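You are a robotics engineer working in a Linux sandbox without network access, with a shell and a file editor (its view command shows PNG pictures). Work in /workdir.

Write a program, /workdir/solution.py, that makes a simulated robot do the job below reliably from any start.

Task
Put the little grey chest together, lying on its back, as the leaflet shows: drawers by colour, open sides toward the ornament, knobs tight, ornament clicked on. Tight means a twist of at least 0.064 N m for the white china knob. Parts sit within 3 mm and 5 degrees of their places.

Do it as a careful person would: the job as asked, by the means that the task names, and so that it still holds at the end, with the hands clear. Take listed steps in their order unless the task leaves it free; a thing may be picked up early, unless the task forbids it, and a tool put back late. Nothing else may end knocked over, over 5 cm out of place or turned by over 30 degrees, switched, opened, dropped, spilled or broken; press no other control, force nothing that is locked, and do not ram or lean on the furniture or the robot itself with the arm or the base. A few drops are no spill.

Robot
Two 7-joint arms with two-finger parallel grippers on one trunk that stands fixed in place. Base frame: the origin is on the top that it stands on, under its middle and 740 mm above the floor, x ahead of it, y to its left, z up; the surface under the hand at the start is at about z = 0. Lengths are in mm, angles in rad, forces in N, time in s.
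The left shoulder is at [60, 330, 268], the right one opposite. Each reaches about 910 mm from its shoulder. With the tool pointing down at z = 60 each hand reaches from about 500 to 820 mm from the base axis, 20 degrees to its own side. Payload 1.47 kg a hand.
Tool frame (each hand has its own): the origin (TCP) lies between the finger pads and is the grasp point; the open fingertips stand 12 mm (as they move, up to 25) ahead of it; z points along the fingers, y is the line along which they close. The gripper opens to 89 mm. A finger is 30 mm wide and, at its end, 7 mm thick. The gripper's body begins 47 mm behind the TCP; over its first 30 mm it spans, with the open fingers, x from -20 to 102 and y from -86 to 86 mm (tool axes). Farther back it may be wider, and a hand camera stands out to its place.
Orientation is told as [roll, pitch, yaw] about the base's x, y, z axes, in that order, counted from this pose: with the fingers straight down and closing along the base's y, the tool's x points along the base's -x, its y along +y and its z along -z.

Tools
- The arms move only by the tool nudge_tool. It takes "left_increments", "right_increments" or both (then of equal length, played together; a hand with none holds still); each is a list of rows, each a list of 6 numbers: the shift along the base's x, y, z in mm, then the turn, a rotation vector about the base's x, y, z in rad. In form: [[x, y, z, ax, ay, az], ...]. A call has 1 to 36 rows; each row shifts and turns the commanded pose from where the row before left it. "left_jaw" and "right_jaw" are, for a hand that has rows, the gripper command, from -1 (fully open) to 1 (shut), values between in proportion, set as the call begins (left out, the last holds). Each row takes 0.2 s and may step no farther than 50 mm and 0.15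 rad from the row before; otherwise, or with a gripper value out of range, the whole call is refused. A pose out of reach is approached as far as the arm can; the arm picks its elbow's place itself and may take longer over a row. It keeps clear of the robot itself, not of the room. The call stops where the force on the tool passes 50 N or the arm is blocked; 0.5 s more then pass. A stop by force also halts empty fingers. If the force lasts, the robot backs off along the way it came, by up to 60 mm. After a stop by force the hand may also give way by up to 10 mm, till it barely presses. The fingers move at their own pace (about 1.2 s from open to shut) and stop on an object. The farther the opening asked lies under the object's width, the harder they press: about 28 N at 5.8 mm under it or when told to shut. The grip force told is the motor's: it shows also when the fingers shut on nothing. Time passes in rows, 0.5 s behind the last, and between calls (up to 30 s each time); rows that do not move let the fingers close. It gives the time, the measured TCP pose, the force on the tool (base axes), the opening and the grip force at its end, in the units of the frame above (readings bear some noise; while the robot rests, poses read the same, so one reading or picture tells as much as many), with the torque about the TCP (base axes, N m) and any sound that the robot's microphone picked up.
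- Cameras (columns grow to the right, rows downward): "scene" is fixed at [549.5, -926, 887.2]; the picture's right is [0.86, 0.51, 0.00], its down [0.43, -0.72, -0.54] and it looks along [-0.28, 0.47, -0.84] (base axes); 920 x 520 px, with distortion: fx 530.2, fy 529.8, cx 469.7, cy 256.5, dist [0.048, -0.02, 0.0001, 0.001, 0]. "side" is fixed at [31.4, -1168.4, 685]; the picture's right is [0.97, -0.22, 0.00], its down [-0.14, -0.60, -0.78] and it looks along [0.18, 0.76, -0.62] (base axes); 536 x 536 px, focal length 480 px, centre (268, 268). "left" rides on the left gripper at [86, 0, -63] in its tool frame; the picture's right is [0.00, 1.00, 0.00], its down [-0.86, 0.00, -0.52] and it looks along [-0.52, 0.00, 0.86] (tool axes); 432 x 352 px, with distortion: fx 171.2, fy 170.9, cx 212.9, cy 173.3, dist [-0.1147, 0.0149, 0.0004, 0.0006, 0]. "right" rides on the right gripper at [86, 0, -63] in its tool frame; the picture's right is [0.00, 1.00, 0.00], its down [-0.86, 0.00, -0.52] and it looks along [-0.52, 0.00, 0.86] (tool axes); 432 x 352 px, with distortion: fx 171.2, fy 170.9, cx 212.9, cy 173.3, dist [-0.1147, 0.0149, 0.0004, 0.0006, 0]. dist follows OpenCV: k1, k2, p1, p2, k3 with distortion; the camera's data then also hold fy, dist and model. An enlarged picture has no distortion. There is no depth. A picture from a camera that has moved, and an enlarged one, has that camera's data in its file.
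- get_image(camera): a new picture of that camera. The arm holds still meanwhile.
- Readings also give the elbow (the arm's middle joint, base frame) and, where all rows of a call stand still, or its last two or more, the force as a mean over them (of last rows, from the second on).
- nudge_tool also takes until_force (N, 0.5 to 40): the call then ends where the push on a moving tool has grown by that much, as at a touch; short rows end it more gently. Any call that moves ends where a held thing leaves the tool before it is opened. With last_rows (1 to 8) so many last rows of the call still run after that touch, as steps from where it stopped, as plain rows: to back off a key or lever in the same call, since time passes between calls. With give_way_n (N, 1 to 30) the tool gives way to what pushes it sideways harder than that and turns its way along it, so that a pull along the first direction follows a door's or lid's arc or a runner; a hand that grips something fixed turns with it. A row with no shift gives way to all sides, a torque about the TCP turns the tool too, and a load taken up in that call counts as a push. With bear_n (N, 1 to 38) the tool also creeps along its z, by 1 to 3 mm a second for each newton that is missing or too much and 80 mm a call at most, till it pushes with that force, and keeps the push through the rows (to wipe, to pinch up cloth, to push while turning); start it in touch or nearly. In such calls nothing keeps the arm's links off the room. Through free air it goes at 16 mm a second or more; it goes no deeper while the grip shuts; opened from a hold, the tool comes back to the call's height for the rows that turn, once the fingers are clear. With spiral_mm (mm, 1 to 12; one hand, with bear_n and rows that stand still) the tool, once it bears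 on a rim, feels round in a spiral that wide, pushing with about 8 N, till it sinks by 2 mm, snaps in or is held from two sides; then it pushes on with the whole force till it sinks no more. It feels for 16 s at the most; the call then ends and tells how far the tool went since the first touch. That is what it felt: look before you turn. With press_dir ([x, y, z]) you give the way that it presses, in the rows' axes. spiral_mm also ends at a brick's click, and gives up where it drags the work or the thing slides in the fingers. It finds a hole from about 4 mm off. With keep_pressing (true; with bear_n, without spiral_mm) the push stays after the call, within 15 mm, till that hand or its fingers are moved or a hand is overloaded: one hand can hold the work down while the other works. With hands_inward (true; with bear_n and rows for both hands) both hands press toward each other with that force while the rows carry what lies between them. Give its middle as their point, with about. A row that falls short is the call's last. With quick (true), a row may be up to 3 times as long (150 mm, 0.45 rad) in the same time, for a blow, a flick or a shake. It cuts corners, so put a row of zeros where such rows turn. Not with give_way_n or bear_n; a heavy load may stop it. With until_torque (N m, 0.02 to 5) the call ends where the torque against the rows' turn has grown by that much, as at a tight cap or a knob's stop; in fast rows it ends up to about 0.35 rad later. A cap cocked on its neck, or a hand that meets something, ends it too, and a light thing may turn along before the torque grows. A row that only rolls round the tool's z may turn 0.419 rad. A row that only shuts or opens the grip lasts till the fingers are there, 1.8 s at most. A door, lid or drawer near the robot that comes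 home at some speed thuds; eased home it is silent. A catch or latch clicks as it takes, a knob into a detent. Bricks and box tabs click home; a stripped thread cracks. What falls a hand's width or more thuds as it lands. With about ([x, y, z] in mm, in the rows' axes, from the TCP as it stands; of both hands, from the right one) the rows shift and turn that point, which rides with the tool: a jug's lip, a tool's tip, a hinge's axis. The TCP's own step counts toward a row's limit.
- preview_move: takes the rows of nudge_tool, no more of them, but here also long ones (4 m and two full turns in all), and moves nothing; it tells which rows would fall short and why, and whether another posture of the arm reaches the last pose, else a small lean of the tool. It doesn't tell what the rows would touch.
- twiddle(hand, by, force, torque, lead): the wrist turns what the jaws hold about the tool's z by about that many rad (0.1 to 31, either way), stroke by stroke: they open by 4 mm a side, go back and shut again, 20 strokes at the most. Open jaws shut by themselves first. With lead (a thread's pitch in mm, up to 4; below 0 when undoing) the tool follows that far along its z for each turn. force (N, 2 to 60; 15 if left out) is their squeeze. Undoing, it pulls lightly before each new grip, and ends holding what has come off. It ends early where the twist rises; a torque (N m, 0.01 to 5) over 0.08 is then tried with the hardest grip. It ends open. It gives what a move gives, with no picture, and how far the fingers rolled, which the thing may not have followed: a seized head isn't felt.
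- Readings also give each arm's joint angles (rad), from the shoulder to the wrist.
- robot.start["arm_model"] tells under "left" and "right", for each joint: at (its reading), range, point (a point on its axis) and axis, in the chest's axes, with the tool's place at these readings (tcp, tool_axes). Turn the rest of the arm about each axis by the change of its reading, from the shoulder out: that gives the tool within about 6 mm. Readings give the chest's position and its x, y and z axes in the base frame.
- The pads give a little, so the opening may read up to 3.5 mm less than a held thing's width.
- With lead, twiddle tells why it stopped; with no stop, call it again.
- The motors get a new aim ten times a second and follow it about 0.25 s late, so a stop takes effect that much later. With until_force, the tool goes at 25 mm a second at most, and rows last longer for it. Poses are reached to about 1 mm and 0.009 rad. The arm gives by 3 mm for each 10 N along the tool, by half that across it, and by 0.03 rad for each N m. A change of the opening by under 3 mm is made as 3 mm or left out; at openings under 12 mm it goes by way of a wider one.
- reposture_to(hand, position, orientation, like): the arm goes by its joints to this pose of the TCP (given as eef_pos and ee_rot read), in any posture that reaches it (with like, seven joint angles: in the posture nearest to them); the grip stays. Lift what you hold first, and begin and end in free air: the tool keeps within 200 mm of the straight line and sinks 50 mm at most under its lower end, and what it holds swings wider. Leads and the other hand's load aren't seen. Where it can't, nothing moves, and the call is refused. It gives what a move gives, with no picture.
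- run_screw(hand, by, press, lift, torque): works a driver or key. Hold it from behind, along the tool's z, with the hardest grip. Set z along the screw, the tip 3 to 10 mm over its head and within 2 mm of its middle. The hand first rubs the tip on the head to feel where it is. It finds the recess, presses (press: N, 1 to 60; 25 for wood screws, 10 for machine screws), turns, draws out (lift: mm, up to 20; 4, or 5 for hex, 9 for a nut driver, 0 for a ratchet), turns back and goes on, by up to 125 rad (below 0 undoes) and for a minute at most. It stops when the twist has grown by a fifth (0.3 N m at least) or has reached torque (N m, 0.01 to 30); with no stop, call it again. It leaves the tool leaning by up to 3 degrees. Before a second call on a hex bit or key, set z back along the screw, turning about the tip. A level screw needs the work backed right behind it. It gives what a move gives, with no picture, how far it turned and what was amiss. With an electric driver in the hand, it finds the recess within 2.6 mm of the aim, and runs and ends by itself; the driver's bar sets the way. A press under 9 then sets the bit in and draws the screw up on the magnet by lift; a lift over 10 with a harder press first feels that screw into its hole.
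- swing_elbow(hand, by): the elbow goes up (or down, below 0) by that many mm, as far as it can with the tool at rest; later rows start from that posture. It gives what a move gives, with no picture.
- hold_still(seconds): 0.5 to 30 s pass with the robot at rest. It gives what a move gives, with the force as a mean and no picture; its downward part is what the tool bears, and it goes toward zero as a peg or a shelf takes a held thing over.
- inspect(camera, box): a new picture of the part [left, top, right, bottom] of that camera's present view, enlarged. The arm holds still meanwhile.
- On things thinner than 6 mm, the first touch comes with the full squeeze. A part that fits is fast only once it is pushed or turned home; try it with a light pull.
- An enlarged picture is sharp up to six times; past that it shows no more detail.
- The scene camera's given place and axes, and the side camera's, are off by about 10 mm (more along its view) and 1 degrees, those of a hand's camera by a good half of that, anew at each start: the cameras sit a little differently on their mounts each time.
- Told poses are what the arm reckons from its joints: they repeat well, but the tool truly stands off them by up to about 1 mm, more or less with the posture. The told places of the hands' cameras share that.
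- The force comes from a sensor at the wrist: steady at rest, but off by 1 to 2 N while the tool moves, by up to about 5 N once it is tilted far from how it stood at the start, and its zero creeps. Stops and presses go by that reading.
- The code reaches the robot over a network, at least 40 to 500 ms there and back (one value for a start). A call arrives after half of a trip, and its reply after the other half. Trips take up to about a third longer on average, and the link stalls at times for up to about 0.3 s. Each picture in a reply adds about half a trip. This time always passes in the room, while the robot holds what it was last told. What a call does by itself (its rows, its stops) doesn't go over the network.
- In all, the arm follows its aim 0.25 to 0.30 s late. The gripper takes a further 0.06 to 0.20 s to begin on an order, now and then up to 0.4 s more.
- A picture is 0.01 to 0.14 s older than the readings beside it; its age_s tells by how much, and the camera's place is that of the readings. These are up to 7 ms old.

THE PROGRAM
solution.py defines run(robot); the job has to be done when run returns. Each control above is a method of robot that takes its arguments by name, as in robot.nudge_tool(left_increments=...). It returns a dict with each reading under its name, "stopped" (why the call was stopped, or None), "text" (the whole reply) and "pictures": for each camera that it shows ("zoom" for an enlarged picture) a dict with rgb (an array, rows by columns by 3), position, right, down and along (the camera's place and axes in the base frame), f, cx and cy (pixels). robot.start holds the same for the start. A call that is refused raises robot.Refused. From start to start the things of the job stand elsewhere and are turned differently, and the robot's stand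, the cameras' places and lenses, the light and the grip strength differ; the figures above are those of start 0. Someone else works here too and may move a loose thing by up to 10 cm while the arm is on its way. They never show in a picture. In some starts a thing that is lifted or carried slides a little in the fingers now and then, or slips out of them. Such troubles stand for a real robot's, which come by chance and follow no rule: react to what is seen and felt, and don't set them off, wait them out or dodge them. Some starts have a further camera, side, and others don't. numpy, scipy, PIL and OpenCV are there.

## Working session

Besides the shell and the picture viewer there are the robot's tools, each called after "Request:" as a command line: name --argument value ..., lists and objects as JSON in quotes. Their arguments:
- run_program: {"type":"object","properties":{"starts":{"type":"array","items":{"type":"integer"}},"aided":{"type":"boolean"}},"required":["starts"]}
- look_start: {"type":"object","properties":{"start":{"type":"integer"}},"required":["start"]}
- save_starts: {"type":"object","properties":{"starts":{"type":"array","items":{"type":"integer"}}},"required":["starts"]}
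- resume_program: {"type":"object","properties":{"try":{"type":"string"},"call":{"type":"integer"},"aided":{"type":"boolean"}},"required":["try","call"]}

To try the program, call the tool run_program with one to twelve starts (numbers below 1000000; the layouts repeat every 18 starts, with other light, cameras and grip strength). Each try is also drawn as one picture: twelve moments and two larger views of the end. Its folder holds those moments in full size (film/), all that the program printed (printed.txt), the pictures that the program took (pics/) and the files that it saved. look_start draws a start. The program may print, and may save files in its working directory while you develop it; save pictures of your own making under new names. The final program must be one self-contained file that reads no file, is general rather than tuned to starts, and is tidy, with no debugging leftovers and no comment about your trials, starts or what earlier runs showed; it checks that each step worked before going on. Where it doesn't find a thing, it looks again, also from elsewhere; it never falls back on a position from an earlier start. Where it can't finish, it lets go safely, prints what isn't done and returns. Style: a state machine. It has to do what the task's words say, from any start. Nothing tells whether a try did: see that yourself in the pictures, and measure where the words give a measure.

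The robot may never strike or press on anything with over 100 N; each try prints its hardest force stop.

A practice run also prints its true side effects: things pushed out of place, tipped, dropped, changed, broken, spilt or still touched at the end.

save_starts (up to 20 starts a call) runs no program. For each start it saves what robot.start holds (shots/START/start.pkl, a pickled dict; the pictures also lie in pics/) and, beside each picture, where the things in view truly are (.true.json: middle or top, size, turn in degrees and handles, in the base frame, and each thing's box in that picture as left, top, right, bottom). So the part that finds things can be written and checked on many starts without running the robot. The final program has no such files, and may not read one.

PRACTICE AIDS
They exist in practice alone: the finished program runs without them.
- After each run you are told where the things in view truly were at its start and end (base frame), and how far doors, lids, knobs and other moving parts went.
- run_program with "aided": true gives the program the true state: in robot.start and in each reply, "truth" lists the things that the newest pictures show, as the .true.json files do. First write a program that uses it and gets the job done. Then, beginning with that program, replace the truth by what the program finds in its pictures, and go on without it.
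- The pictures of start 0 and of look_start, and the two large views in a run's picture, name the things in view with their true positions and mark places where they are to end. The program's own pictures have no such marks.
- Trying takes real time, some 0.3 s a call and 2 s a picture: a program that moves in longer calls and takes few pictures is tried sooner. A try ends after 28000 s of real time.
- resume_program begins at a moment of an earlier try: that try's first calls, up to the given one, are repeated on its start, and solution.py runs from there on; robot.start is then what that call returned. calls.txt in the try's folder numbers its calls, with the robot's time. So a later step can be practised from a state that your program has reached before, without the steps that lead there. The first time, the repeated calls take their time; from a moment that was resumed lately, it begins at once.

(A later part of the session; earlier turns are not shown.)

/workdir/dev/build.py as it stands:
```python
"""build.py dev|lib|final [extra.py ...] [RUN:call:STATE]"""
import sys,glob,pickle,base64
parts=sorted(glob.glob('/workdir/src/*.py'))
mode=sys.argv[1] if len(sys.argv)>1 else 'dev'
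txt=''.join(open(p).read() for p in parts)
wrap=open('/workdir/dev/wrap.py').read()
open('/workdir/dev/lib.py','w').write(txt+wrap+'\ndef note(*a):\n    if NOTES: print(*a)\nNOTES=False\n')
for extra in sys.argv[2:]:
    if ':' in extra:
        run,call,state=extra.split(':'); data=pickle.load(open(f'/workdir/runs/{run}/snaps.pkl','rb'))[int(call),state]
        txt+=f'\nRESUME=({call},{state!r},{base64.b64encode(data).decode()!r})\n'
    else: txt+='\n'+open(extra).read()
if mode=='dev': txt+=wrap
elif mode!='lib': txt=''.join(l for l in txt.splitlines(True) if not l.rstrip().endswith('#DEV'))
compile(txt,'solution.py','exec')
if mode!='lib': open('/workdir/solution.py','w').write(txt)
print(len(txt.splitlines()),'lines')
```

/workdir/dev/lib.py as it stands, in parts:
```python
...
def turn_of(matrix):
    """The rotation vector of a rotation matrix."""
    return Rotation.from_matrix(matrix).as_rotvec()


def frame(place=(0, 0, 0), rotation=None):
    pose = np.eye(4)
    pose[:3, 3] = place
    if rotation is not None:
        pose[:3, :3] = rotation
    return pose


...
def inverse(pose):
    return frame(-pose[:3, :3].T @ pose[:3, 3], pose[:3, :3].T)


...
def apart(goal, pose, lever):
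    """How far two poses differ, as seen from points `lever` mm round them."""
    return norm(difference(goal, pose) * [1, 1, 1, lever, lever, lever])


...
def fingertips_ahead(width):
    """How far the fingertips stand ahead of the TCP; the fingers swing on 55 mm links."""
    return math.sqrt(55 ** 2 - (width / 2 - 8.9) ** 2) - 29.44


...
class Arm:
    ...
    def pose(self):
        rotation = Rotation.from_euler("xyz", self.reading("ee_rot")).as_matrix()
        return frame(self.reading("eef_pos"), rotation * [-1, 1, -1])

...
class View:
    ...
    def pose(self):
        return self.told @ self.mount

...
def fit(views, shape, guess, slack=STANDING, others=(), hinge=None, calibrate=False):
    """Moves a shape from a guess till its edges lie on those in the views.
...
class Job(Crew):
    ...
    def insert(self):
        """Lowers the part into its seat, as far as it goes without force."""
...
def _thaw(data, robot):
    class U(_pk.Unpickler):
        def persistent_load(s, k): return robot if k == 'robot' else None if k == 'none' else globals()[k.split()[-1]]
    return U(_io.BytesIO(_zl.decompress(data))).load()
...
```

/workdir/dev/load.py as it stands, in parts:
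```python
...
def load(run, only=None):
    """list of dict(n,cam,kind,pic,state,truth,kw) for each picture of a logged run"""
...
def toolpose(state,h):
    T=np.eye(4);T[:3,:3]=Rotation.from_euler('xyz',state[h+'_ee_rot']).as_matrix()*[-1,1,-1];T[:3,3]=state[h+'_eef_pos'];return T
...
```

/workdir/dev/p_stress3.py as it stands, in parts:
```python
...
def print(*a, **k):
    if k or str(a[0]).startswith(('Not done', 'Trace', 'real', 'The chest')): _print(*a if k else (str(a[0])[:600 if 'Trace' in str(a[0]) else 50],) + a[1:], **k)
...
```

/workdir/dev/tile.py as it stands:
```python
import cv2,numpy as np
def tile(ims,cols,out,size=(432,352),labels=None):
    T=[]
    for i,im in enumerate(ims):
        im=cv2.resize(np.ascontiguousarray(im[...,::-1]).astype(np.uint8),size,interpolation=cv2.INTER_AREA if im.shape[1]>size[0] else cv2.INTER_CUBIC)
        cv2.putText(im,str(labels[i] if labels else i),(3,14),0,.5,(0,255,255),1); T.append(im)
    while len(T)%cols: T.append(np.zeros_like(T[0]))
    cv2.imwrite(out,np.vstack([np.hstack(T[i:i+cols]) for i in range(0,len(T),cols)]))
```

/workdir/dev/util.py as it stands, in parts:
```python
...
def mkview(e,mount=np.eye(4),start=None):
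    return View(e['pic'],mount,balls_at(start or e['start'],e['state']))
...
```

View /workdir/runs/031_start6/film.png

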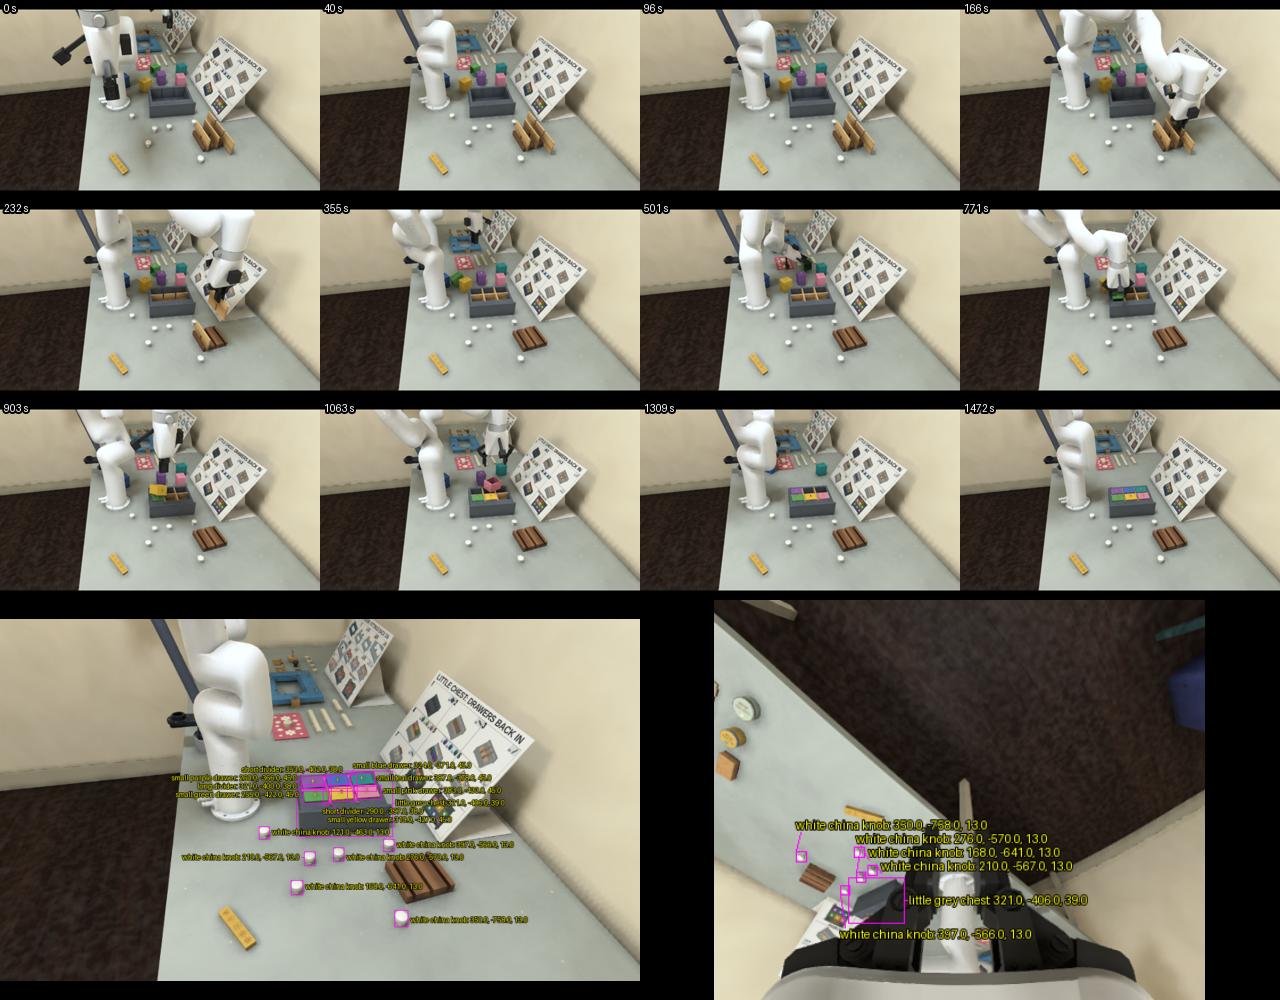

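```bash
cd /workdir; n=$(grep -n "674s n399" runs/031_start9/notes.txt | cut -d: -f1); sed -n "$n,+32p" runs/031_start9/notes.txt | cut -c1-200 | grep -v anyhow; cat dev/pics.py; ls runs/031_start9/pics | head -5; ls runs/031_start9/pics | wc -l; grep -n "class Kind" -A45 src/15_shapes.py; grep -n "^DRAWERS\|^KNOBS\|^ORNAMENTS\|^LONG\|^SHORT" -A4 src/15_shapes.py
```

```text
[674s n399 c399 r652] INSERT green drawer
   aimed [ 0.5 -1.   2.1  1.3  0.6  2.5] [-0.8 -0.2 -0.3] [ 0.03 -0.1   0.  ]
   first True [ 0.4 -0.6 -3.9  1.3  0.6  2.5] [-0.6 -0.5  0.2] [0.02 0.03 0.  ] False
   down [ 0.6 -0.3 -4.1  1.3 -1.4  2.5] [-0.9 -0.9  0.7] [-0.03  0.07  0.02] True
[684s n406 c406 r658] BACK_OFF green drawer
!!! BACK_OFF: the green drawer does not go in
[686s n407 c407 r660] RECOVER green drawer
[686s n407 c407 r660] REROUTE green drawer
[686s n407 c407 r660] SET_ASIDE green drawer
   aside [ 0.17  0.24 -1.28] [-0.8  0.   0.7] [190.  20.   0.]
[703s n415 c415 r672] PICK green drawer
   errand right [ 1.22 -0.33 -0.    2.34  0.    1.13 -1.93] 28 28 False [190.  20.   0.]
   seen 0.85 82 [-0.228 -2.9    0.     0.     0.    -0.005]
   close 0.95 387 [ 0.597  0.446  0.584  0.001 -0.004 -0.003]
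   grip 57.0 [-0.04 -0.55 -0.06] [-0.6 -0.3  0.6]
[724s n429 c429 r686] CARRY green drawer
   chest 0.91 195 [ 0.017  0.51   0.138 -0.     0.     0.001]
[728s n432 c432 r690] AIM green drawer
   held 1 [0.64 0.84 0.84 0.58 0.85] 136 [ 1.878  1.017  0.355  0.    -0.001 -0.001] [ 0.848  1.107  2.607  0.     0.006 -0.   ]
   held 1 [0.76 0.93 0.91 0.57 0.51] 447 [ 1.988  1.064  0.474 -0.     0.005 -0.001] [ 2.098  1.079  1.62  -0.     0.017 -0.002]
   chest 0.92 487 [ 0.096 -0.425  0.859 -0.001  0.    -0.   ]
[732s n436 c436 r696] INSERT green drawer
   aimed [ 0.7  0.   2.6  0.9  1.9 -2.7] [-1.  -0.2 -0.2] [ 0.01 -0.12  0.  ]
   first True [ 0.6  0.1 -3.6  0.9  1.9 -2.7] [-0.8  0.3 -0.4] [0.06 0.   0.01] False
   down [  0.4  -0.3 -51.4   0.9   1.9  -2.7] [-0.6 -0.1 -0.1] [0.03 0.04 0.01] False
[744s n440 c440 r705] CHECK green drawer
   press None 0.25 [-1.  -0.4  1. ]
[753s n444 c444 r709] NEXT green drawer
[753s n444 c444 r709] PICK yellow drawer
   errand right [ 1.44 -0.2  -0.    2.22  0.    1.12 -1.06] 10 28 False [113.  77.   0.]
   seen 0.36 78 [1.968 2.942 0.    0.    0.    1.33 ]
   find yellow drawer [(0.87, 0.87, 94, [0.0, 0.0, 1.0])]
   close 0.86 391 [ 0.742 -0.126  0.422 -0.    -0.    -0.003]
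"""pics.py RUN n0 n1 [kind]: tiles the pictures taken between two calls."""
import sys; sys.path.insert(0,'/workdir/dev')
from util import *
run,a,b=sys.argv[1],int(sys.argv[2]),int(sys.argv[3])
es=load('/workdir/runs/'+run,lambda e:a<=e['n']<=b)
if len(sys.argv)>4: es=[e for e in es if e['kind'] in sys.argv[4].split(',')]
ims=[]
for e in es[:12]:
    im=cv2.resize(np.asarray(e['pic']['rgb']).astype(np.uint8),(400,326)); cv2.putText(im,str(e['n']),(4,20),0,.7,(255,255,0),2); ims.append(im)
while len(ims)%4: ims.append(np.zeros_like(ims[0]))
cv2.imwrite('/workdir/v/a.png',np.vstack([np.hstack(ims[i:i+4]) for i in range(0,len(ims),4)])[...,::-1]); print(len(es))
000_left.json
000_left.png
000_right.json
000_right.png
000_scene.json
436
125:class Kind:
126-    """How parts of one kind lie, are held and go into the chest."""
127-    shape: Shape
128-    holds: list         # in which it can be put into its seat
129-    spare_holds: list   # in which it can only be moved about
130-    rests: list         # the ways it may lie: what points up, and how many quarter turns set it upright
131-    twins: tuple        # the turns about its z that leave it the same
132-    stands: float       # the height of its foot before it is first taken
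133-    entry: float        # the height of its foot where it first meets its seat
134-    hover: float        # the gap above that from which the seat is sighted
135-    floor: float        # how low the fingertips may go over the chest
136-    home: float         # how deep it has to go before it is let go
137-    press: tuple        # the x on it and the fingers' opening at which its top is pressed and felt
138-
139-    def all_rests(self):
140-        """Each pose in which it may lie: as it is supplied, and on the bare bench."""
141-        return [frame(Z * self.stands)] + [self.shape.lying(up) for up, _ in self.rests[not self.stands:]]
142-
143-    def nearest_rest(self, pose):
144-        """Of the ways it may lie, that nearest to a pose."""
145-        return max(self.rests, key=lambda rest: unit(rest[0]) @ pose[2, :3])
146-
147-    def nearest_twin(self, pose, other):
148-        """Of the poses in which a part would look just as in this one, that nearest to another."""
149-        twins = [turn_of(pose[:3, :3].T @ other[:3, :3])[2]] if len(self.twins) > 2 else self.twins
150-        return min((pose @ flat(0, 0, 0, twin) for twin in twins), key=lambda twin: apart(twin, other, 100))
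151-
152-
153-ENDS, ALL_ROUND = (0, math.pi), tuple(np.arange(12) * math.tau / 12)
154-BOARD_RESTS = [(Z, 0), (Y, 1), (-Y, 1)]
155-LONG_DIVIDERS, SHORT_DIVIDERS = (
156-    Kind(shape, holds=[Hold((0, 0, 56), Y, 6)],
157-         spare_holds=[Hold((x, 0, z), *grip) for x in (-far, far) for z, grip in ((33, (Z, 66)), (45, (Y, 6)))],
158-         rests=BOARD_RESTS, twins=ENDS, stands=8, entry=RIM, hover=7, floor=RIM + 1.5, home=38, press=(press, 0))
159-    for shape, far, press in ((LONG_DIVIDER, 70, 0), (SHORT_DIVIDER, 44, 22)))
160-DRAWERS = Kind(
161-    DRAWER, holds=[Hold((0, 0, 62), X, 56.5)],
162-    spare_holds=[Hold((0, 0, 63), Y, 48.5), Hold((0, -2, 20), X, 56.5)],
163-    rests=[(Z, 0), (X, 1), (-X, 1), (Y, 1), (0.048 * Z - Y, 1), (0.37 * Y - Z, 2), (-0.37 * Y - Z, 2)],
164-    twins=(0,), stands=0, entry=RIM, hover=9, floor=FRONT + 1.5, home=30, press=(0, 20))
165-KNOBS = Kind(
166-    KNOB, holds=[Hold((0, 0, 17), heading(angle), 24) for angle in ALL_ROUND[:6]],
167-    spare_holds=[Hold((0, 0, 13.5), heading(angle), 24) for angle in ALL_ROUND[:6]],
168-    rests=[(Z, 0), (X + 0.26 * Z, 1), (X, 1), (-Z, 2)],
169-    twins=ALL_ROUND, stands=0, entry=FRONT + 9, hover=17, floor=FRONT + 2, home=2.2, press=(0, 0))
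170-ORNAMENTS = Kind(
72:LONG_DIVIDER = Shape(
73-    boxes=[((-95.25, -3, 0), (95.25, 3, 33)), ((-28.5, -3, 0), (28.5, 3, 66)),
74-           ((-95.25, -3, 0), (-35.5, 3, 66)), ((35.5, -3, 0), (95.25, 3, 66))],
75-    lines=prism([(0, 0), (95.25, 0), (95.25, 66), (35.5, 66), (35.5, 33), (28.5, 33), (28.5, 66), (0, 66)], 3))
76:SHORT_DIVIDER = Shape(
77-    boxes=[((-55.25, -3, 33), (55.25, 3, 66)), ((-55.25, -3, 0), (-3.5, 3, 66)), ((3.5, -3, 0), (55.25, 3, 66))],
78-    lines=prism([(0, 33), (3.5, 33), (3.5, 0), (55.25, 0), (55.25, 66), (0, 66)], 3))
79-DRAWER = Shape(
80-    boxes=[((-28.25, -24.25, 62), (28.25, 24.25, 70)), ((-28.25, -24.25, 0), (28.25, 21.25, 62))],
--
155:LONG_DIVIDERS, SHORT_DIVIDERS = (
156-    Kind(shape, holds=[Hold((0, 0, 56), Y, 6)],
157-         spare_holds=[Hold((x, 0, z), *grip) for x in (-far, far) for z, grip in ((33, (Z, 66)), (45, (Y, 6)))],
158-         rests=BOARD_RESTS, twins=ENDS, stands=8, entry=RIM, hover=7, floor=RIM + 1.5, home=38, press=(press, 0))
159-    for shape, far, press in ((LONG_DIVIDER, 70, 0), (SHORT_DIVIDER, 44, 22)))
160:DRAWERS = Kind(
161-    DRAWER, holds=[Hold((0, 0, 62), X, 56.5)],
162-    spare_holds=[Hold((0, 0, 63), Y, 48.5), Hold((0, -2, 20), X, 56.5)],
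163-    rests=[(Z, 0), (X, 1), (-X, 1), (Y, 1), (0.048 * Z - Y, 1), (0.37 * Y - Z, 2), (-0.37 * Y - Z, 2)],
164-    twins=(0,), stands=0, entry=RIM, hover=9, floor=FRONT + 1.5, home=30, press=(0, 20))
165:KNOBS = Kind(
166-    KNOB, holds=[Hold((0, 0, 17), heading(angle), 24) for angle in ALL_ROUND[:6]],
167-    spare_holds=[Hold((0, 0, 13.5), heading(angle), 24) for angle in ALL_ROUND[:6]],
168-    rests=[(Z, 0), (X + 0.26 * Z, 1), (X, 1), (-Z, 2)],
169-    twins=ALL_ROUND, stands=0, entry=FRONT + 9, hover=17, floor=FRONT + 2, home=2.2, press=(0, 0))
170:ORNAMENTS = Kind(
171-    ORNAMENT, holds=[Hold((0, 0, 10), Y, 22)],
172-    spare_holds=[Hold((x, 0, z), *grip) for x in (-33, 33) for z, grip in ((6, (Z, 12)), (10, (Y, 22)))],
173-    rests=BOARD_RESTS, twins=ENDS, stands=0, entry=78, hover=9, floor=79, home=1.5, press=(0, 0))
174-
```

```bash
cd /workdir; cat > dev/t63.py <<'E'
import sys; sys.path.insert(0,'/workdir/dev')
from util import *
run=sys.argv[1]
ns=[(int(a),int(b)) for a,b in (x.split('-') for x in sys.argv[2:])]
es=load('/workdir/runs/'+run,lambda e:any(a<=e['n']<=b for a,b in ns))
ims=[]
for e in es[:12]:
    im=cv2.resize(np.asarray(e['pic']['rgb']).astype(np.uint8),(500,408)); cv2.putText(im,str(e['n']),(4,20),0,.7,(255,255,0),2); ims.append(im)
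while len(ims)%3: ims.append(np.zeros_like(ims[0]))
cv2.imwrite('/workdir/v/a.png',np.vstack([np.hstack(ims[i:i+3]) for i in range(0,len(ims),3)])[...,::-1]); print(len(es))
E
python dev/t63.py 031_start9 237-240 339-342 433-436
```

```text
9
```

View /workdir/v/a.png

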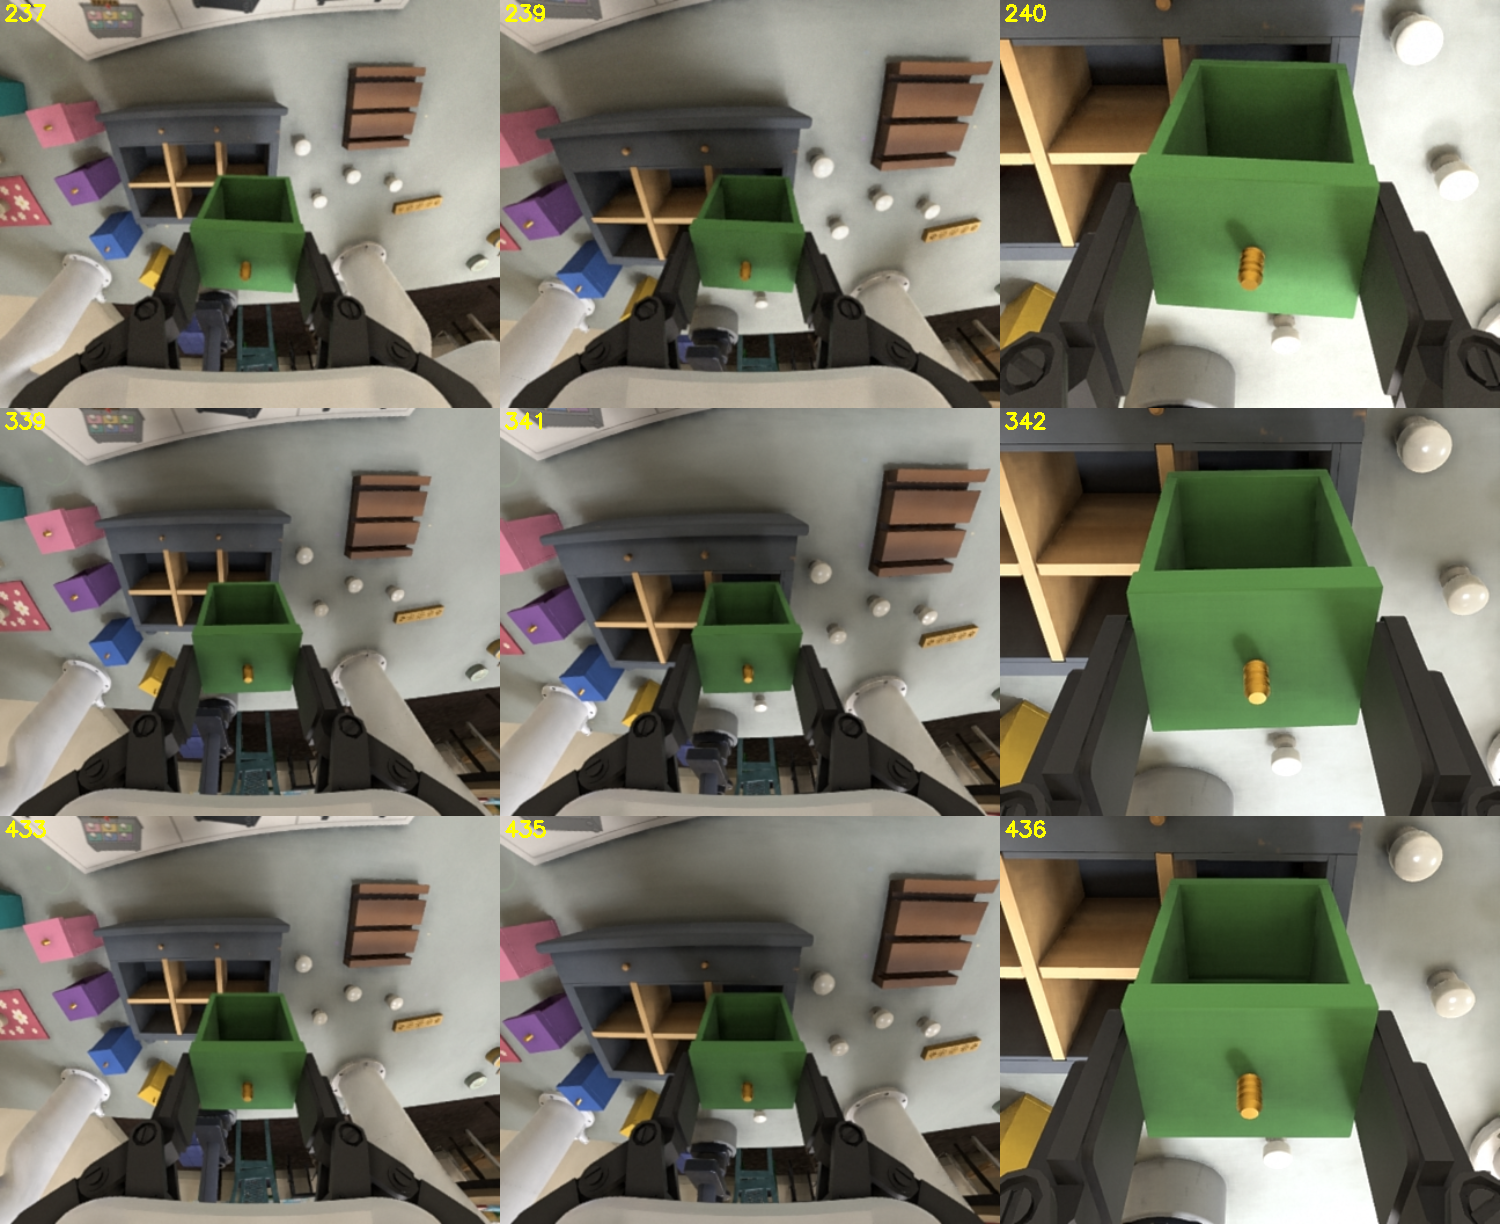

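```bash
cd /workdir; cat dev/t23.py | head -40; cat dev/util.py; grep -l "measure_grip\|SHIFTS" dev/*.py; cat src/35_fit.py
```

```text
from util import *
import re
np.set_printoptions(suppress=True,linewidth=200,precision=2)
def states(run):
    snaps=pickle.load(open(f'/workdir/runs/{run}/snaps.pkl','rb'))
    L=re.findall(r'\[\d+s n(\d+) c(\d+) r\d+\] (\w+) ?(.*)',open(f'/workdir/runs/{run}/notes.txt').read())
    for i,((n,c,st,name),(n2,*_)) in enumerate(zip(L,L[1:])):
        yield st,name,L[i-1][2],L[i-2][2],(lambda c=c,st=st:lib._thaw(snaps[int(c),st],None)),(lambda n=n,n2=n2:load('/workdir/runs/'+run,lambda e:int(n)<e['n']<=int(n2)))
def orn(a,b,h): return Shape(boxes=[((-a,-b,0),(a,b,h))],lines=prism([(0,0),(a,0),(a,h),(0,h)],b))
if __name__=='__main__':
  G=[]
  for run in ['020_start48','020_start37','020_start39']:
    k=0
    for st,name,p1,p2,J,es in states(run):
        if name=='ornament' and st=='AIM' and p1=='CARRY' and p2=='PICK' and k<3:
            k+=1; J=J(); es=es(); arm=J['arm']; e=[e for e in es if e['kind']=='zoom'][0]
            T=toolpose(e['state'],arm.name); G.append((run[-2:],[mkview(e,arm.mount)],T,arm.held))
  pickle.dump(G,open('/tmp/G.pkl','wb'))
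  for dims in ((49.75,10.7,11),(50,11,11),(50,11,12),(50,10.8,12),(50,11,13)):
    S=orn(*dims); print(dims)
    for r,V,T,held in G:
        hinge=T@frame(Z*(fingertips_ahead(22)-6))
        f=fit(V,S,T@held,np.array([2.1,2.1,.05,.001,.001,.004]),hinge=hinge); v=V[0]
        E=Edges(v,v.pose,S,f.pose,(),f.pose); o,c=E.nearest(1.5); p,t=outline(v,v.pose,S,f.pose,()); near=np.sign((inverse(f.pose)@v.pose)[0,3])
        def m(mask,ax): 
            mask=mask&(c>.3); return np.median((o/E.by_pose[:,ax]*np.sign(p[:,ax]))[mask]) if mask.sum()>1 else np.nan
        ends=abs(t[:,1])>.9; side=(abs(t[:,0])>.9)&(p[:,2]>5)
        g=fit(V,S,f.pose,np.array([3,.5,3,.001,.002,.004]),hinge=hinge)
        with np.errstate(all='ignore'): print('  ',r,np.array([m(ends&(p[:,0]*near>0)&(p[:,2]<1),0),m(ends&(p[:,0]*near>0)&(p[:,2]>1),0),m(ends&(p[:,0]*near<0),0),(m(side&(p[:,0]*near>0)&(p[:,1]>0),1)+m(side&(p[:,0]*near>0)&(p[:,1]<0),1))/2,(m(side&(p[:,0]*near<0)&(p[:,1]>0),1)+m(side&(p[:,0]*near<0)&(p[:,1]<0),1))/2]),round(f.support,2),difference(inverse(T)@f.pose,held)[:3],difference(inverse(T)@g.pose,held)[:3],round(g.support,2))
from load import *
import lib
from lib import *
from tile import tile
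import pickle,time
class _R:
    def __init__(s,st): s.start=st
def arms_at(start,state):
    A=[Arm(_R(start),n) for n in('left','right')]
    for a in A: a.reply=state
    return A
def balls_at(start,state): return np.vstack([a.body() for a in arms_at(start,state)])
def mkview(e,mount=np.eye(4),start=None):
    return View(e['pic'],mount,balls_at(start or e['start'],e['state']))
def draw(v,items,k=2,others=(),crop=None):
    im=cv2.resize(np.clip(v.image,0,255).astype(np.uint8),None,fx=k,fy=k,interpolation=cv2.INTER_CUBIC)
    allu=[]
    for shape,pose in items:
        E=Edges(v,v.pose,shape,pose,[o for o in others if o[1] is not pose],pose)
        if not len(E.pixels): continue
        o,c=E.nearest(.8); ok=(c>.25)&(abs(o)<2.5*np.hypot(.35,.12*E.scale)); allu.append(E.pixels)
        for u,g in zip(E.pixels,ok): cv2.circle(im,tuple(int(x) for x in ((u+.5)*k-.5)*16),20,(0,255,0) if g else (255,0,0),-1,cv2.LINE_AA,4)
    if crop and allu:
        u=np.vstack(allu)*k; c=(u.min(0)+u.max(0))/2; h=max((u.max(0)-u.min(0)).max()/2+15,60)
        im=cv2.getRectSubPix(im,(int(h*2.45),int(h*2)),tuple(c))
    return im
def pstr(T): return f'{T[:3,3].round(2)} rot {Rotation.from_matrix(T[:3,:3]).as_euler("xyz").round(4)}'
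def mstr(M): return f'{M[:3,3].round(2)} {(turn_of(M[:3,:3])*1e3).round(1)}'
dev/final_030.py
dev/good_022.py
dev/lib.py


# ---------------------------------------------------------------- fitting a shape to its edges

STANDING = np.array([7, 7, 1.5, 0.004, 0.004, 0.14])    # how far off a standing thing's guessed pose may be
MOUNT_SLACK = np.array([6, 6, 12, 0.015, 0.015, 0.015])
POSE_SLACK = np.array([0.3, 0.3, 0.3, 0.001, 0.001, 0.001])


def hidden(points, eye, shape):
    """Which points, given in a shape's frame, the shape hides from the eye."""
    if not len(shape.lines):
        steps = points[:, None] + np.arange(2.0, 30)[:, None] * unit(eye - points)[:, None]
        head = shape.rounds[0][::72]
        reach = np.interp(steps[..., 2], head[:, 2], head[:, 0] - 0.3, left=-1, right=-1)
        return (np.hypot(steps[..., 0], steps[..., 1]) < reach).any(axis=1)
    ray = np.where(abs(eye - points) < 1e-9, 1e-9, eye - points)
    covered = np.zeros(len(points), bool)
    for low, high in shape.boxes:
        one, other = (low + 0.2 - points) / ray, (high - 0.2 - points) / ray
        enters, leaves = np.minimum(one, other).max(axis=1), np.maximum(one, other).min(axis=1)
        covered |= (leaves > np.maximum(enters, 0)) & (enters < 1)
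    return covered


def spread_along(path, pixels, least):
    """Points along a path, five pixels apart in the picture."""
    run = np.r_[0, np.cumsum(np.linalg.norm(np.diff(pixels, axis=0), axis=1))]
    count = int(np.clip(run[-1] / 5, least, 250)) if run[-1] > 4 else 0
    marks = (np.arange(count) + 0.5) * run[-1] / max(count, 1)
    return np.stack([np.interp(marks, run, values) for values in path.T], axis=1)


def outline(view, camera, shape, pose, others):
    """Points on a shape's visible edges, in its frame, and the edges' directions there."""
    eye = put(inverse(pose), camera[:3, 3])
    points, tangents = [], []
    paths = np.linspace(shape.lines[:, 0], shape.lines[:, 1], 9, axis=1)
    for path, pixels in zip(paths, view.pixels(put(pose, paths), camera)):
        points.append(spread_along(path, pixels, 3))
        tangents.append(np.tile(unit(path[-1] - path[0]), (len(points[-1]), 1)))
    for body in shape.rounds:
        pixels = view.pixels(put(pose, body), camera).astype(np.float32)
        loop = cv2.convexHull(pixels, returnPoints=False).ravel()
        loop = np.r_[loop, loop[0]]
        points.append(spread_along(body[loop], pixels[loop], 10))
        tangents.append(unit(np.roll(points[-1], -1, axis=0) - np.roll(points[-1], 1, axis=0)))
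    points, tangents = np.vstack(points), np.vstack(tangents)
    places = put(pose, points)
    seen = view.sees(places, 5) & ~hidden(points, eye, shape)
    for other, other_pose in others:
        back = inverse(other_pose)
        seen &= ~hidden(put(back, places), put(back, camera[:3, 3]), other)
    return points[seen], tangents[seen]


class Edges:
    """A shape's edges as one view should show them, and how they move with each small change."""

    def __init__(self, view, camera, shape, pose, others, hinge):
        self.view = view
        points, tangents = outline(view, camera, shape, pose, others)
        places = put(pose, points)
        self.pixels = view.pixels(places, camera)
        slopes = np.stack([view.pixels(places + 0.01 * axis, camera) - self.pixels for axis in np.eye(3)], axis=2) * 100
        self.along = unit(np.einsum("nij,nj->ni", slopes, tangents @ pose[:3, :3].T))
        self.across = self.along[:, ::-1] * [-1, 1]
        pull = np.einsum("ni,nij->nj", self.across, slopes)
        self.scale = np.linalg.norm(pull, axis=1)
        self.by_pose, self.by_camera = self.slope(places, pull, hinge), -self.slope(places, pull, camera)

    def slope(self, places, pull, axes):
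        """Pixels for each mm along and rad about these axes; a slope too faint to be trusted is left out."""
        local = pull @ axes[:3, :3]
        local[abs(local) < 0.12 * self.scale[:, None]] = 0
        return np.hstack([local, np.cross(put(inverse(axes), places), local)])

    def strength(self, offsets):
        """The picture's contrast across each edge, at these offsets in pixels from it."""
        line = self.pixels[:, None] + self.across[:, None] * offsets[..., None]
        change = 0
        for aside in (-1.5, 0, 1.5):
            at = line + aside * self.along[:, None]
            for axis, gradient in enumerate(self.view.gradients):
                change = change + self.view.sample(at, gradient, cv2.INTER_CUBIC) * self.across[:, axis, None, None]
        return np.linalg.norm(change, axis=2) / (3 * self.view.grain)

    def nearest(self, reach):
        """The offset of the likeliest true edge within so many mm, and how clear that edge is."""
        span = np.maximum(reach * self.scale, 2.0)[:, None]
        steps = np.linspace(-1, 1, 25)
        contrast = self.strength(span * steps)
        peaks = (contrast[:, 1:-1] > contrast[:, :-2]) & (contrast[:, 1:-1] >= contrast[:, 2:])
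        merit = np.sqrt(contrast[:, 1:-1]) * peaks * np.exp(-1.5 * steps[1:-1] ** 2)
        best, each = merit.argmax(axis=1) + 1, np.arange(len(contrast))
        before, at, after = (contrast[each, best + k] for k in (-1, 0, 1))
        fraction = np.clip(0.5 * (before - after) / np.minimum(before - 2 * at + after, -1e-9), -1, 1)
        return span[:, 0] * (steps[best] + fraction / 12), np.clip(at / 2 - 0.5, 0, 1) * (merit.max(axis=1) > 0)


def twist(change):
    return frame(change[:3], turn(change[3:]))


def best_shift(all_edges, slack, levers):
    """Tries a grid of shifts and turns in the three loosest directions and returns the best one."""
    extent = slack * np.r_[1, 1, 1, levers]
    loose = [i for i in np.argsort(-extent)[:3] if extent[i] > 2]
    grid = np.zeros((15 ** len(loose), 6))
    grid[:, loose] = np.array(list(itertools.product(np.linspace(-1.4, 1.4, 15), repeat=len(loose)))) * slack[loose]
    reach, merit = 2.5 * extent.max(), np.zeros(len(grid))
    for edges in all_edges:
        contrast = edges.strength(edges.scale[:, None] * np.linspace(-reach, reach, 121))
        peaks = (contrast >= ndimage.maximum_filter1d(contrast, 3, axis=1)) * np.clip(contrast / 4 - 0.25, 0, 1)
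        peaks = np.minimum(ndimage.gaussian_filter1d(peaks, 3.5, axis=1) * 8.8, 1)
        some = np.arange(len(peaks))[::len(peaks) // 400 + 1]
        moved = grid @ (edges.by_pose[some] / edges.scale[some, None]).T
        merit += peaks[some, np.clip(np.rint(moved / reach * 60 + 60), 0, 120).astype(int)].sum(axis=1)
    return grid[np.argmax(merit * (1 - 0.01 * ((grid / slack) ** 2).sum(axis=1)))]


@dataclass
class Fit:
    pose: np.ndarray
    support: float = 0.0       # the share of the visible edges, upright and level alike, that the pictures bear out
    count: int = 0             # how many edge points were visible
    mount: np.ndarray = field(default_factory=frame)

    @property
    def evidence(self):
        return (self.support - 0.45) * self.count


def fit(views, shape, guess, slack=STANDING, others=(), hinge=None, calibrate=False):
    """Moves a shape from a guess till its edges lie on those in the views.

    `slack` tells how far it may shift along and turn about the axes of `hinge`.
    With `calibrate`, the mount of the views' camera is fitted too.
    """
    hinge = frame(put(guess, shape.middle)) if hinge is None else hinge
    held = inverse(hinge) @ guess
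    spread = np.concatenate([slack] + ([MOUNT_SLACK] + [POSE_SLACK] * len(views) if calibrate else []))
    state = np.zeros(len(spread))
    spokes = put(held, shape.corners) - put(held, shape.middle)
    levers = np.linalg.norm(np.cross(spokes[:, None], np.eye(3)), axis=2).max(axis=0)

    def edges_now():
        moved, found = hinge @ twist(state[:6]), []
        for i, view in enumerate(views):
            camera = view.pose @ twist(state[6:12] + state[12 + 6 * i:18 + 6 * i]) if calibrate else view.pose
            edges = Edges(view, camera, shape, moved @ held, others, moved)
            edges.index = i
            found += [edges] if len(edges.pixels) >= 6 else []
        return found

    state[:6] = best_shift(edges_now(), slack, levers) if not calibrate else 0
    result = Fit(guess)
    for reach in (12, 12, 4, 3, 2, 1.5, 1, 1) if calibrate else (2.5, 1.5, 1, 0.8):
        slopes, offsets, clear, noise, all_edges = [], [], [], [], edges_now()
        for edges in all_edges:
            slope = np.zeros((len(edges.pixels), len(state)))
            slope[:, :6] = edges.by_pose
            if calibrate:
                slope[:, 6:12] = slope[:, 12 + 6 * edges.index:18 + 6 * edges.index] = edges.by_camera
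            slopes.append(slope)
            if reach > 10:
                offsets.append(edges.by_pose @ best_shift([edges], STANDING * [1.3, 1.3, 1, 1, 1, 0.4], levers))
                clear.append(np.ones(len(slope)))
            else:
                for found, value in zip((offsets, clear), edges.nearest(reach)):
                    found.append(value)
            noise.append(np.hypot(0.35, 0.12 * edges.scale))
        if not slopes:
            return Fit(guess)
        slope, offset, clear, noise = np.vstack(slopes), *map(np.concatenate, (offsets, clear, noise))
        borne = np.minimum(2 * clear, 1) * (abs(offset) < 2.5 * noise)
        upright = np.concatenate([abs(edges.across[:, 0]) > 0.7 for edges in all_edges])
        support = np.average(borne, weights=np.where(upright, (~upright).sum(), upright.sum()) + 3)
        step = np.zeros(len(state))
        for _ in range(6):
            weight = 0.2 * clear / noise ** 2 / (1 + ((offset - slope @ step) / (noise * (1 + reach))) ** 2) ** 2
            normal = slope.T @ (slope * weight[:, None]) + np.diag(spread ** -2.0)
            step = np.linalg.solve(normal, slope.T @ (weight * offset) - state / spread ** 2)
        state += step
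        result = Fit(hinge @ twist(state[:6]) @ held, support, len(borne))
    return replace(result, mount=views[0].mount @ twist(state[6:12])) if calibrate else result
```

```bash
cd /workdir; python dev/build.py lib; cat dev/load.py; cat > dev/t64.py <<'E'
"""In-hand fits with a free twist, against what the following insertion did."""
from util import *
import re,sys
np.set_printoptions(suppress=True,linewidth=220,precision=2)
NEW=[(2.1,2.1,6,0.001,0.004,0.03),(2.1,2.1,6,0.02,0.02,0.03)]
out=[]
for run in sys.argv[1:]:
    snaps=pickle.load(open(f'/workdir/runs/{run}/snaps.pkl','rb'))
    L=re.findall(r'\[\d+s n(\d+) c(\d+) r\d+\] (\w+) ?(.*)',open(f'/workdir/runs/{run}/notes.txt').read())
    want=[(int(L[i][0]),int(L[i+1][0]),i) for i in range(len(L)-2) if L[i][2]=='AIM' and L[i+1][2]=='INSERT' and 'knob' not in L[i][3]]
    ns={n for a,b,i in want for n in range(b-2,b+1)}
    E=load('/workdir/runs/'+run,lambda e:e['n'] in ns)
    for a,b,i in want:
        J=lib._thaw(snaps[int(L[i+1][1]),'INSERT'],None); arm=J['arm']; shape=J['part'].kind.shape
        es=[e for e in E if b-1<=e['n']<=b]
        if len(es)!=2: continue
        T=toolpose(es[0]['state'],arm.name); V=[mkview(e,arm.mount) for e in es]
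        pads=T@frame(Z*(fingertips_ahead(arm.width)-6))
        base=fit(V,shape,T@arm.held,np.array([.3,.3,.3,.001,.001,.001]),hinge=pads)
        s=''
        row=[run,L[i][3],L[i+2][2],base.support]
        for slack in NEW:
            f=fit(V,shape,T@arm.held,np.array(slack),hinge=pads)
            d=inverse(pads)@f.pose@inverse(base.pose)@pads
            s+=f' | {f.support:.2f} {f.support-base.support:+.2f} {apart(f.pose,base.pose,60):.1f} {(1e3*turn_of(d[:3,:3])).round()}'
            row+=[f.support,apart(f.pose,base.pose,60),turn_of(d[:3,:3])]
        out.append(row)
        print(run[-2:],L[i][3][:12].ljust(12),L[i+2][2][:5],f'{base.support:.2f}',s,flush=True)
pickle.dump(out,open('/tmp/t64_%s.pkl'%sys.argv[1],'wb'))
E
cd dev; time python t64.py 031_start9
```

```text
2252 lines
import sys,json,glob,re,os; sys.path.insert(0,'/workdir/dev')
import numpy as np, cv2
from scipy.spatial.transform import Rotation
def load(run, only=None):
    """list of dict(n,cam,kind,pic,state,truth,kw) for each picture of a logged run"""
    files=sorted([f for f in glob.glob(run+'/pics/*.png') if not os.path.basename(f).startswith('000_')],key=lambda f:int(os.path.basename(f).split('_')[0]))
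    out=[];state=None;i=0
    for l in open(run+'/log.jsonl'):
        d=json.loads(l);r=d['reply']
        if d['name']=='start': start=r; state=r; continue
        if 'left_eef_pos' in r: state=r
        for c,p in (r.get('pictures') or {}).items():
            if i>=len(files): break
            f=files[i];i+=1
            e=dict(n=d['n'],cam=d['kw']['camera'],kind=c,state=state,truth=r.get('truth'),kw=d['kw'],file=f,start=start,pic=dict(p))
            if only is None or only(e): e['pic']['rgb']=cv2.imread(f)[...,::-1].copy(); out.append(e)
    return out
def toolpose(state,h):
    T=np.eye(4);T[:3,:3]=Rotation.from_euler('xyz',state[h+'_ee_rot']).as_matrix()*[-1,1,-1];T[:3,3]=state[h+'_eef_pos'];return T
SURVEYS=sorted(glob.glob('/workdir/runs/01[45]_start*'),key=lambda s:int(s.split('start')[1]))
def alltruth(es):
    T={}
    for e in es:
        for t in e['truth'] or []: T[(t['name'],round(t['centre'][0]/9),round(t['centre'][1]/9))]=t
    return list(T.values())
t9 long divider CHECK 0.86  | 0.86 -0.00 0.1 [-0. -1. -0.] | 0.90 +0.04 1.0 [  1. -11.   0.]
t9 right short  CHECK 0.72  | 0.83 +0.11 2.3 [-0. -1. -1.] | 0.94 +0.22 1.6 [ -2. -15.  -1.]
t9 left short d CHECK 0.76  | 0.93 +0.18 1.1 [-0. -6.  0.] | 0.94 +0.18 1.4 [-1. -9. -0.]
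t9 green drawer BACK_ 0.45  | 0.51 +0.06 3.8 [ 0.  1. 47.] | 0.89 +0.43 6.7 [-86.  15.  -1.]
t9 green drawer BACK_ 0.43  | 0.51 +0.08 3.8 [ 0.  1. 49.] | 0.87 +0.44 7.7 [-84.  12.  -5.]
t9 green drawer BACK_ 0.46  | 0.56 +0.10 3.7 [ 0.  4. 59.] | 0.87 +0.41 6.7 [-85.  14.  -3.]
t9 green drawer BACK_ 0.47  | 0.54 +0.07 2.8 [ 0.  7. 36.] | 0.88 +0.41 7.6 [-82.  11.  -3.]
t9 green drawer BACK_ 0.47  | 0.59 +0.12 3.7 [ 0.  6. 57.] | 0.89 +0.42 6.6 [-82.  13.  -3.]
t9 green drawer BACK_ 0.50  | 0.56 +0.06 3.5 [ 0.  3. 58.] | 0.88 +0.38 6.8 [-80.   9.  -1.]
t9 green drawer BACK_ 0.46  | 0.57 +0.11 3.6 [-0.  4. 55.] | 0.89 +0.43 7.3 [-79.  14.  -3.]
t9 green drawer BACK_ 0.66  | 0.72 +0.06 1.4 [ -0.   1. -23.] | 0.94 +0.28 3.1 [36. -0.  3.]
t9 green drawer BACK_ 0.71  | 0.72 +0.00 0.8 [ -0.   1. -12.] | 0.93 +0.22 3.0 [34. -1. 13.]
t9 green drawer BACK_ 0.68  | 0.72 +0.05 1.4 [  0.   2. -23.] | 0.94 +0.26 3.2 [37.  1.  3.]
t9 green drawer BACK_ 0.71  | 0.72 +0.01 1.2 [ -0.   4. -20.] | 0.94 +0.24 3.1 [36.  4.  5.]
t9 green drawer BACK_ 0.71  | 0.71 +0.00 1.1 [ -0.   3. -17.] | 0.94 +0.23 3.0 [35.  3.  7.]
t9 green drawer BACK_ 0.73  | 0.71 -0.01 1.1 [ -0.   3. -18.] | 0.96 +0.23 3.0 [34.  3.  6.]
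t9 green drawer BACK_ 0.69  | 0.69 +0.01 1.3 [  0.   3. -21.] | 0.94 +0.26 3.0 [35.  3.  4.]
t9 green drawer CHECK 0.93  | 0.92 -0.01 0.2 [-0.  2. -1.] | 0.91 -0.01 0.2 [-1.  2. -2.]
t9 yellow drawe CHECK 0.97  | 0.95 -0.02 0.3 [ 0.  4. -4.] | 0.95 -0.02 0.3 [ 1.  4. -3.]
t9 pink drawer  CHECK 0.94  | 0.94 -0.00 0.2 [-0.  1. -2.] | 0.94 -0.00 0.1 [ 1.  1. -1.]
t9 purple drawe CHECK 0.96  | 0.96 -0.00 0.1 [-0.  1. -1.] | 0.96 +0.00 0.1 [ 1.  1. -0.]
t9 blue drawer  CHECK 0.93  | 0.93 +0.00 0.3 [0. 3. 3.] | 0.94 +0.02 0.8 [-9.  4. -3.]
t9 teal drawer  CHECK 0.95  | 0.95 +0.00 0.1 [-0. -1. -0.] | 0.96 +0.01 0.2 [-2. -1. -1.]
real	0m4.755s
user	0m8.715s
sys	0m0.308s
```

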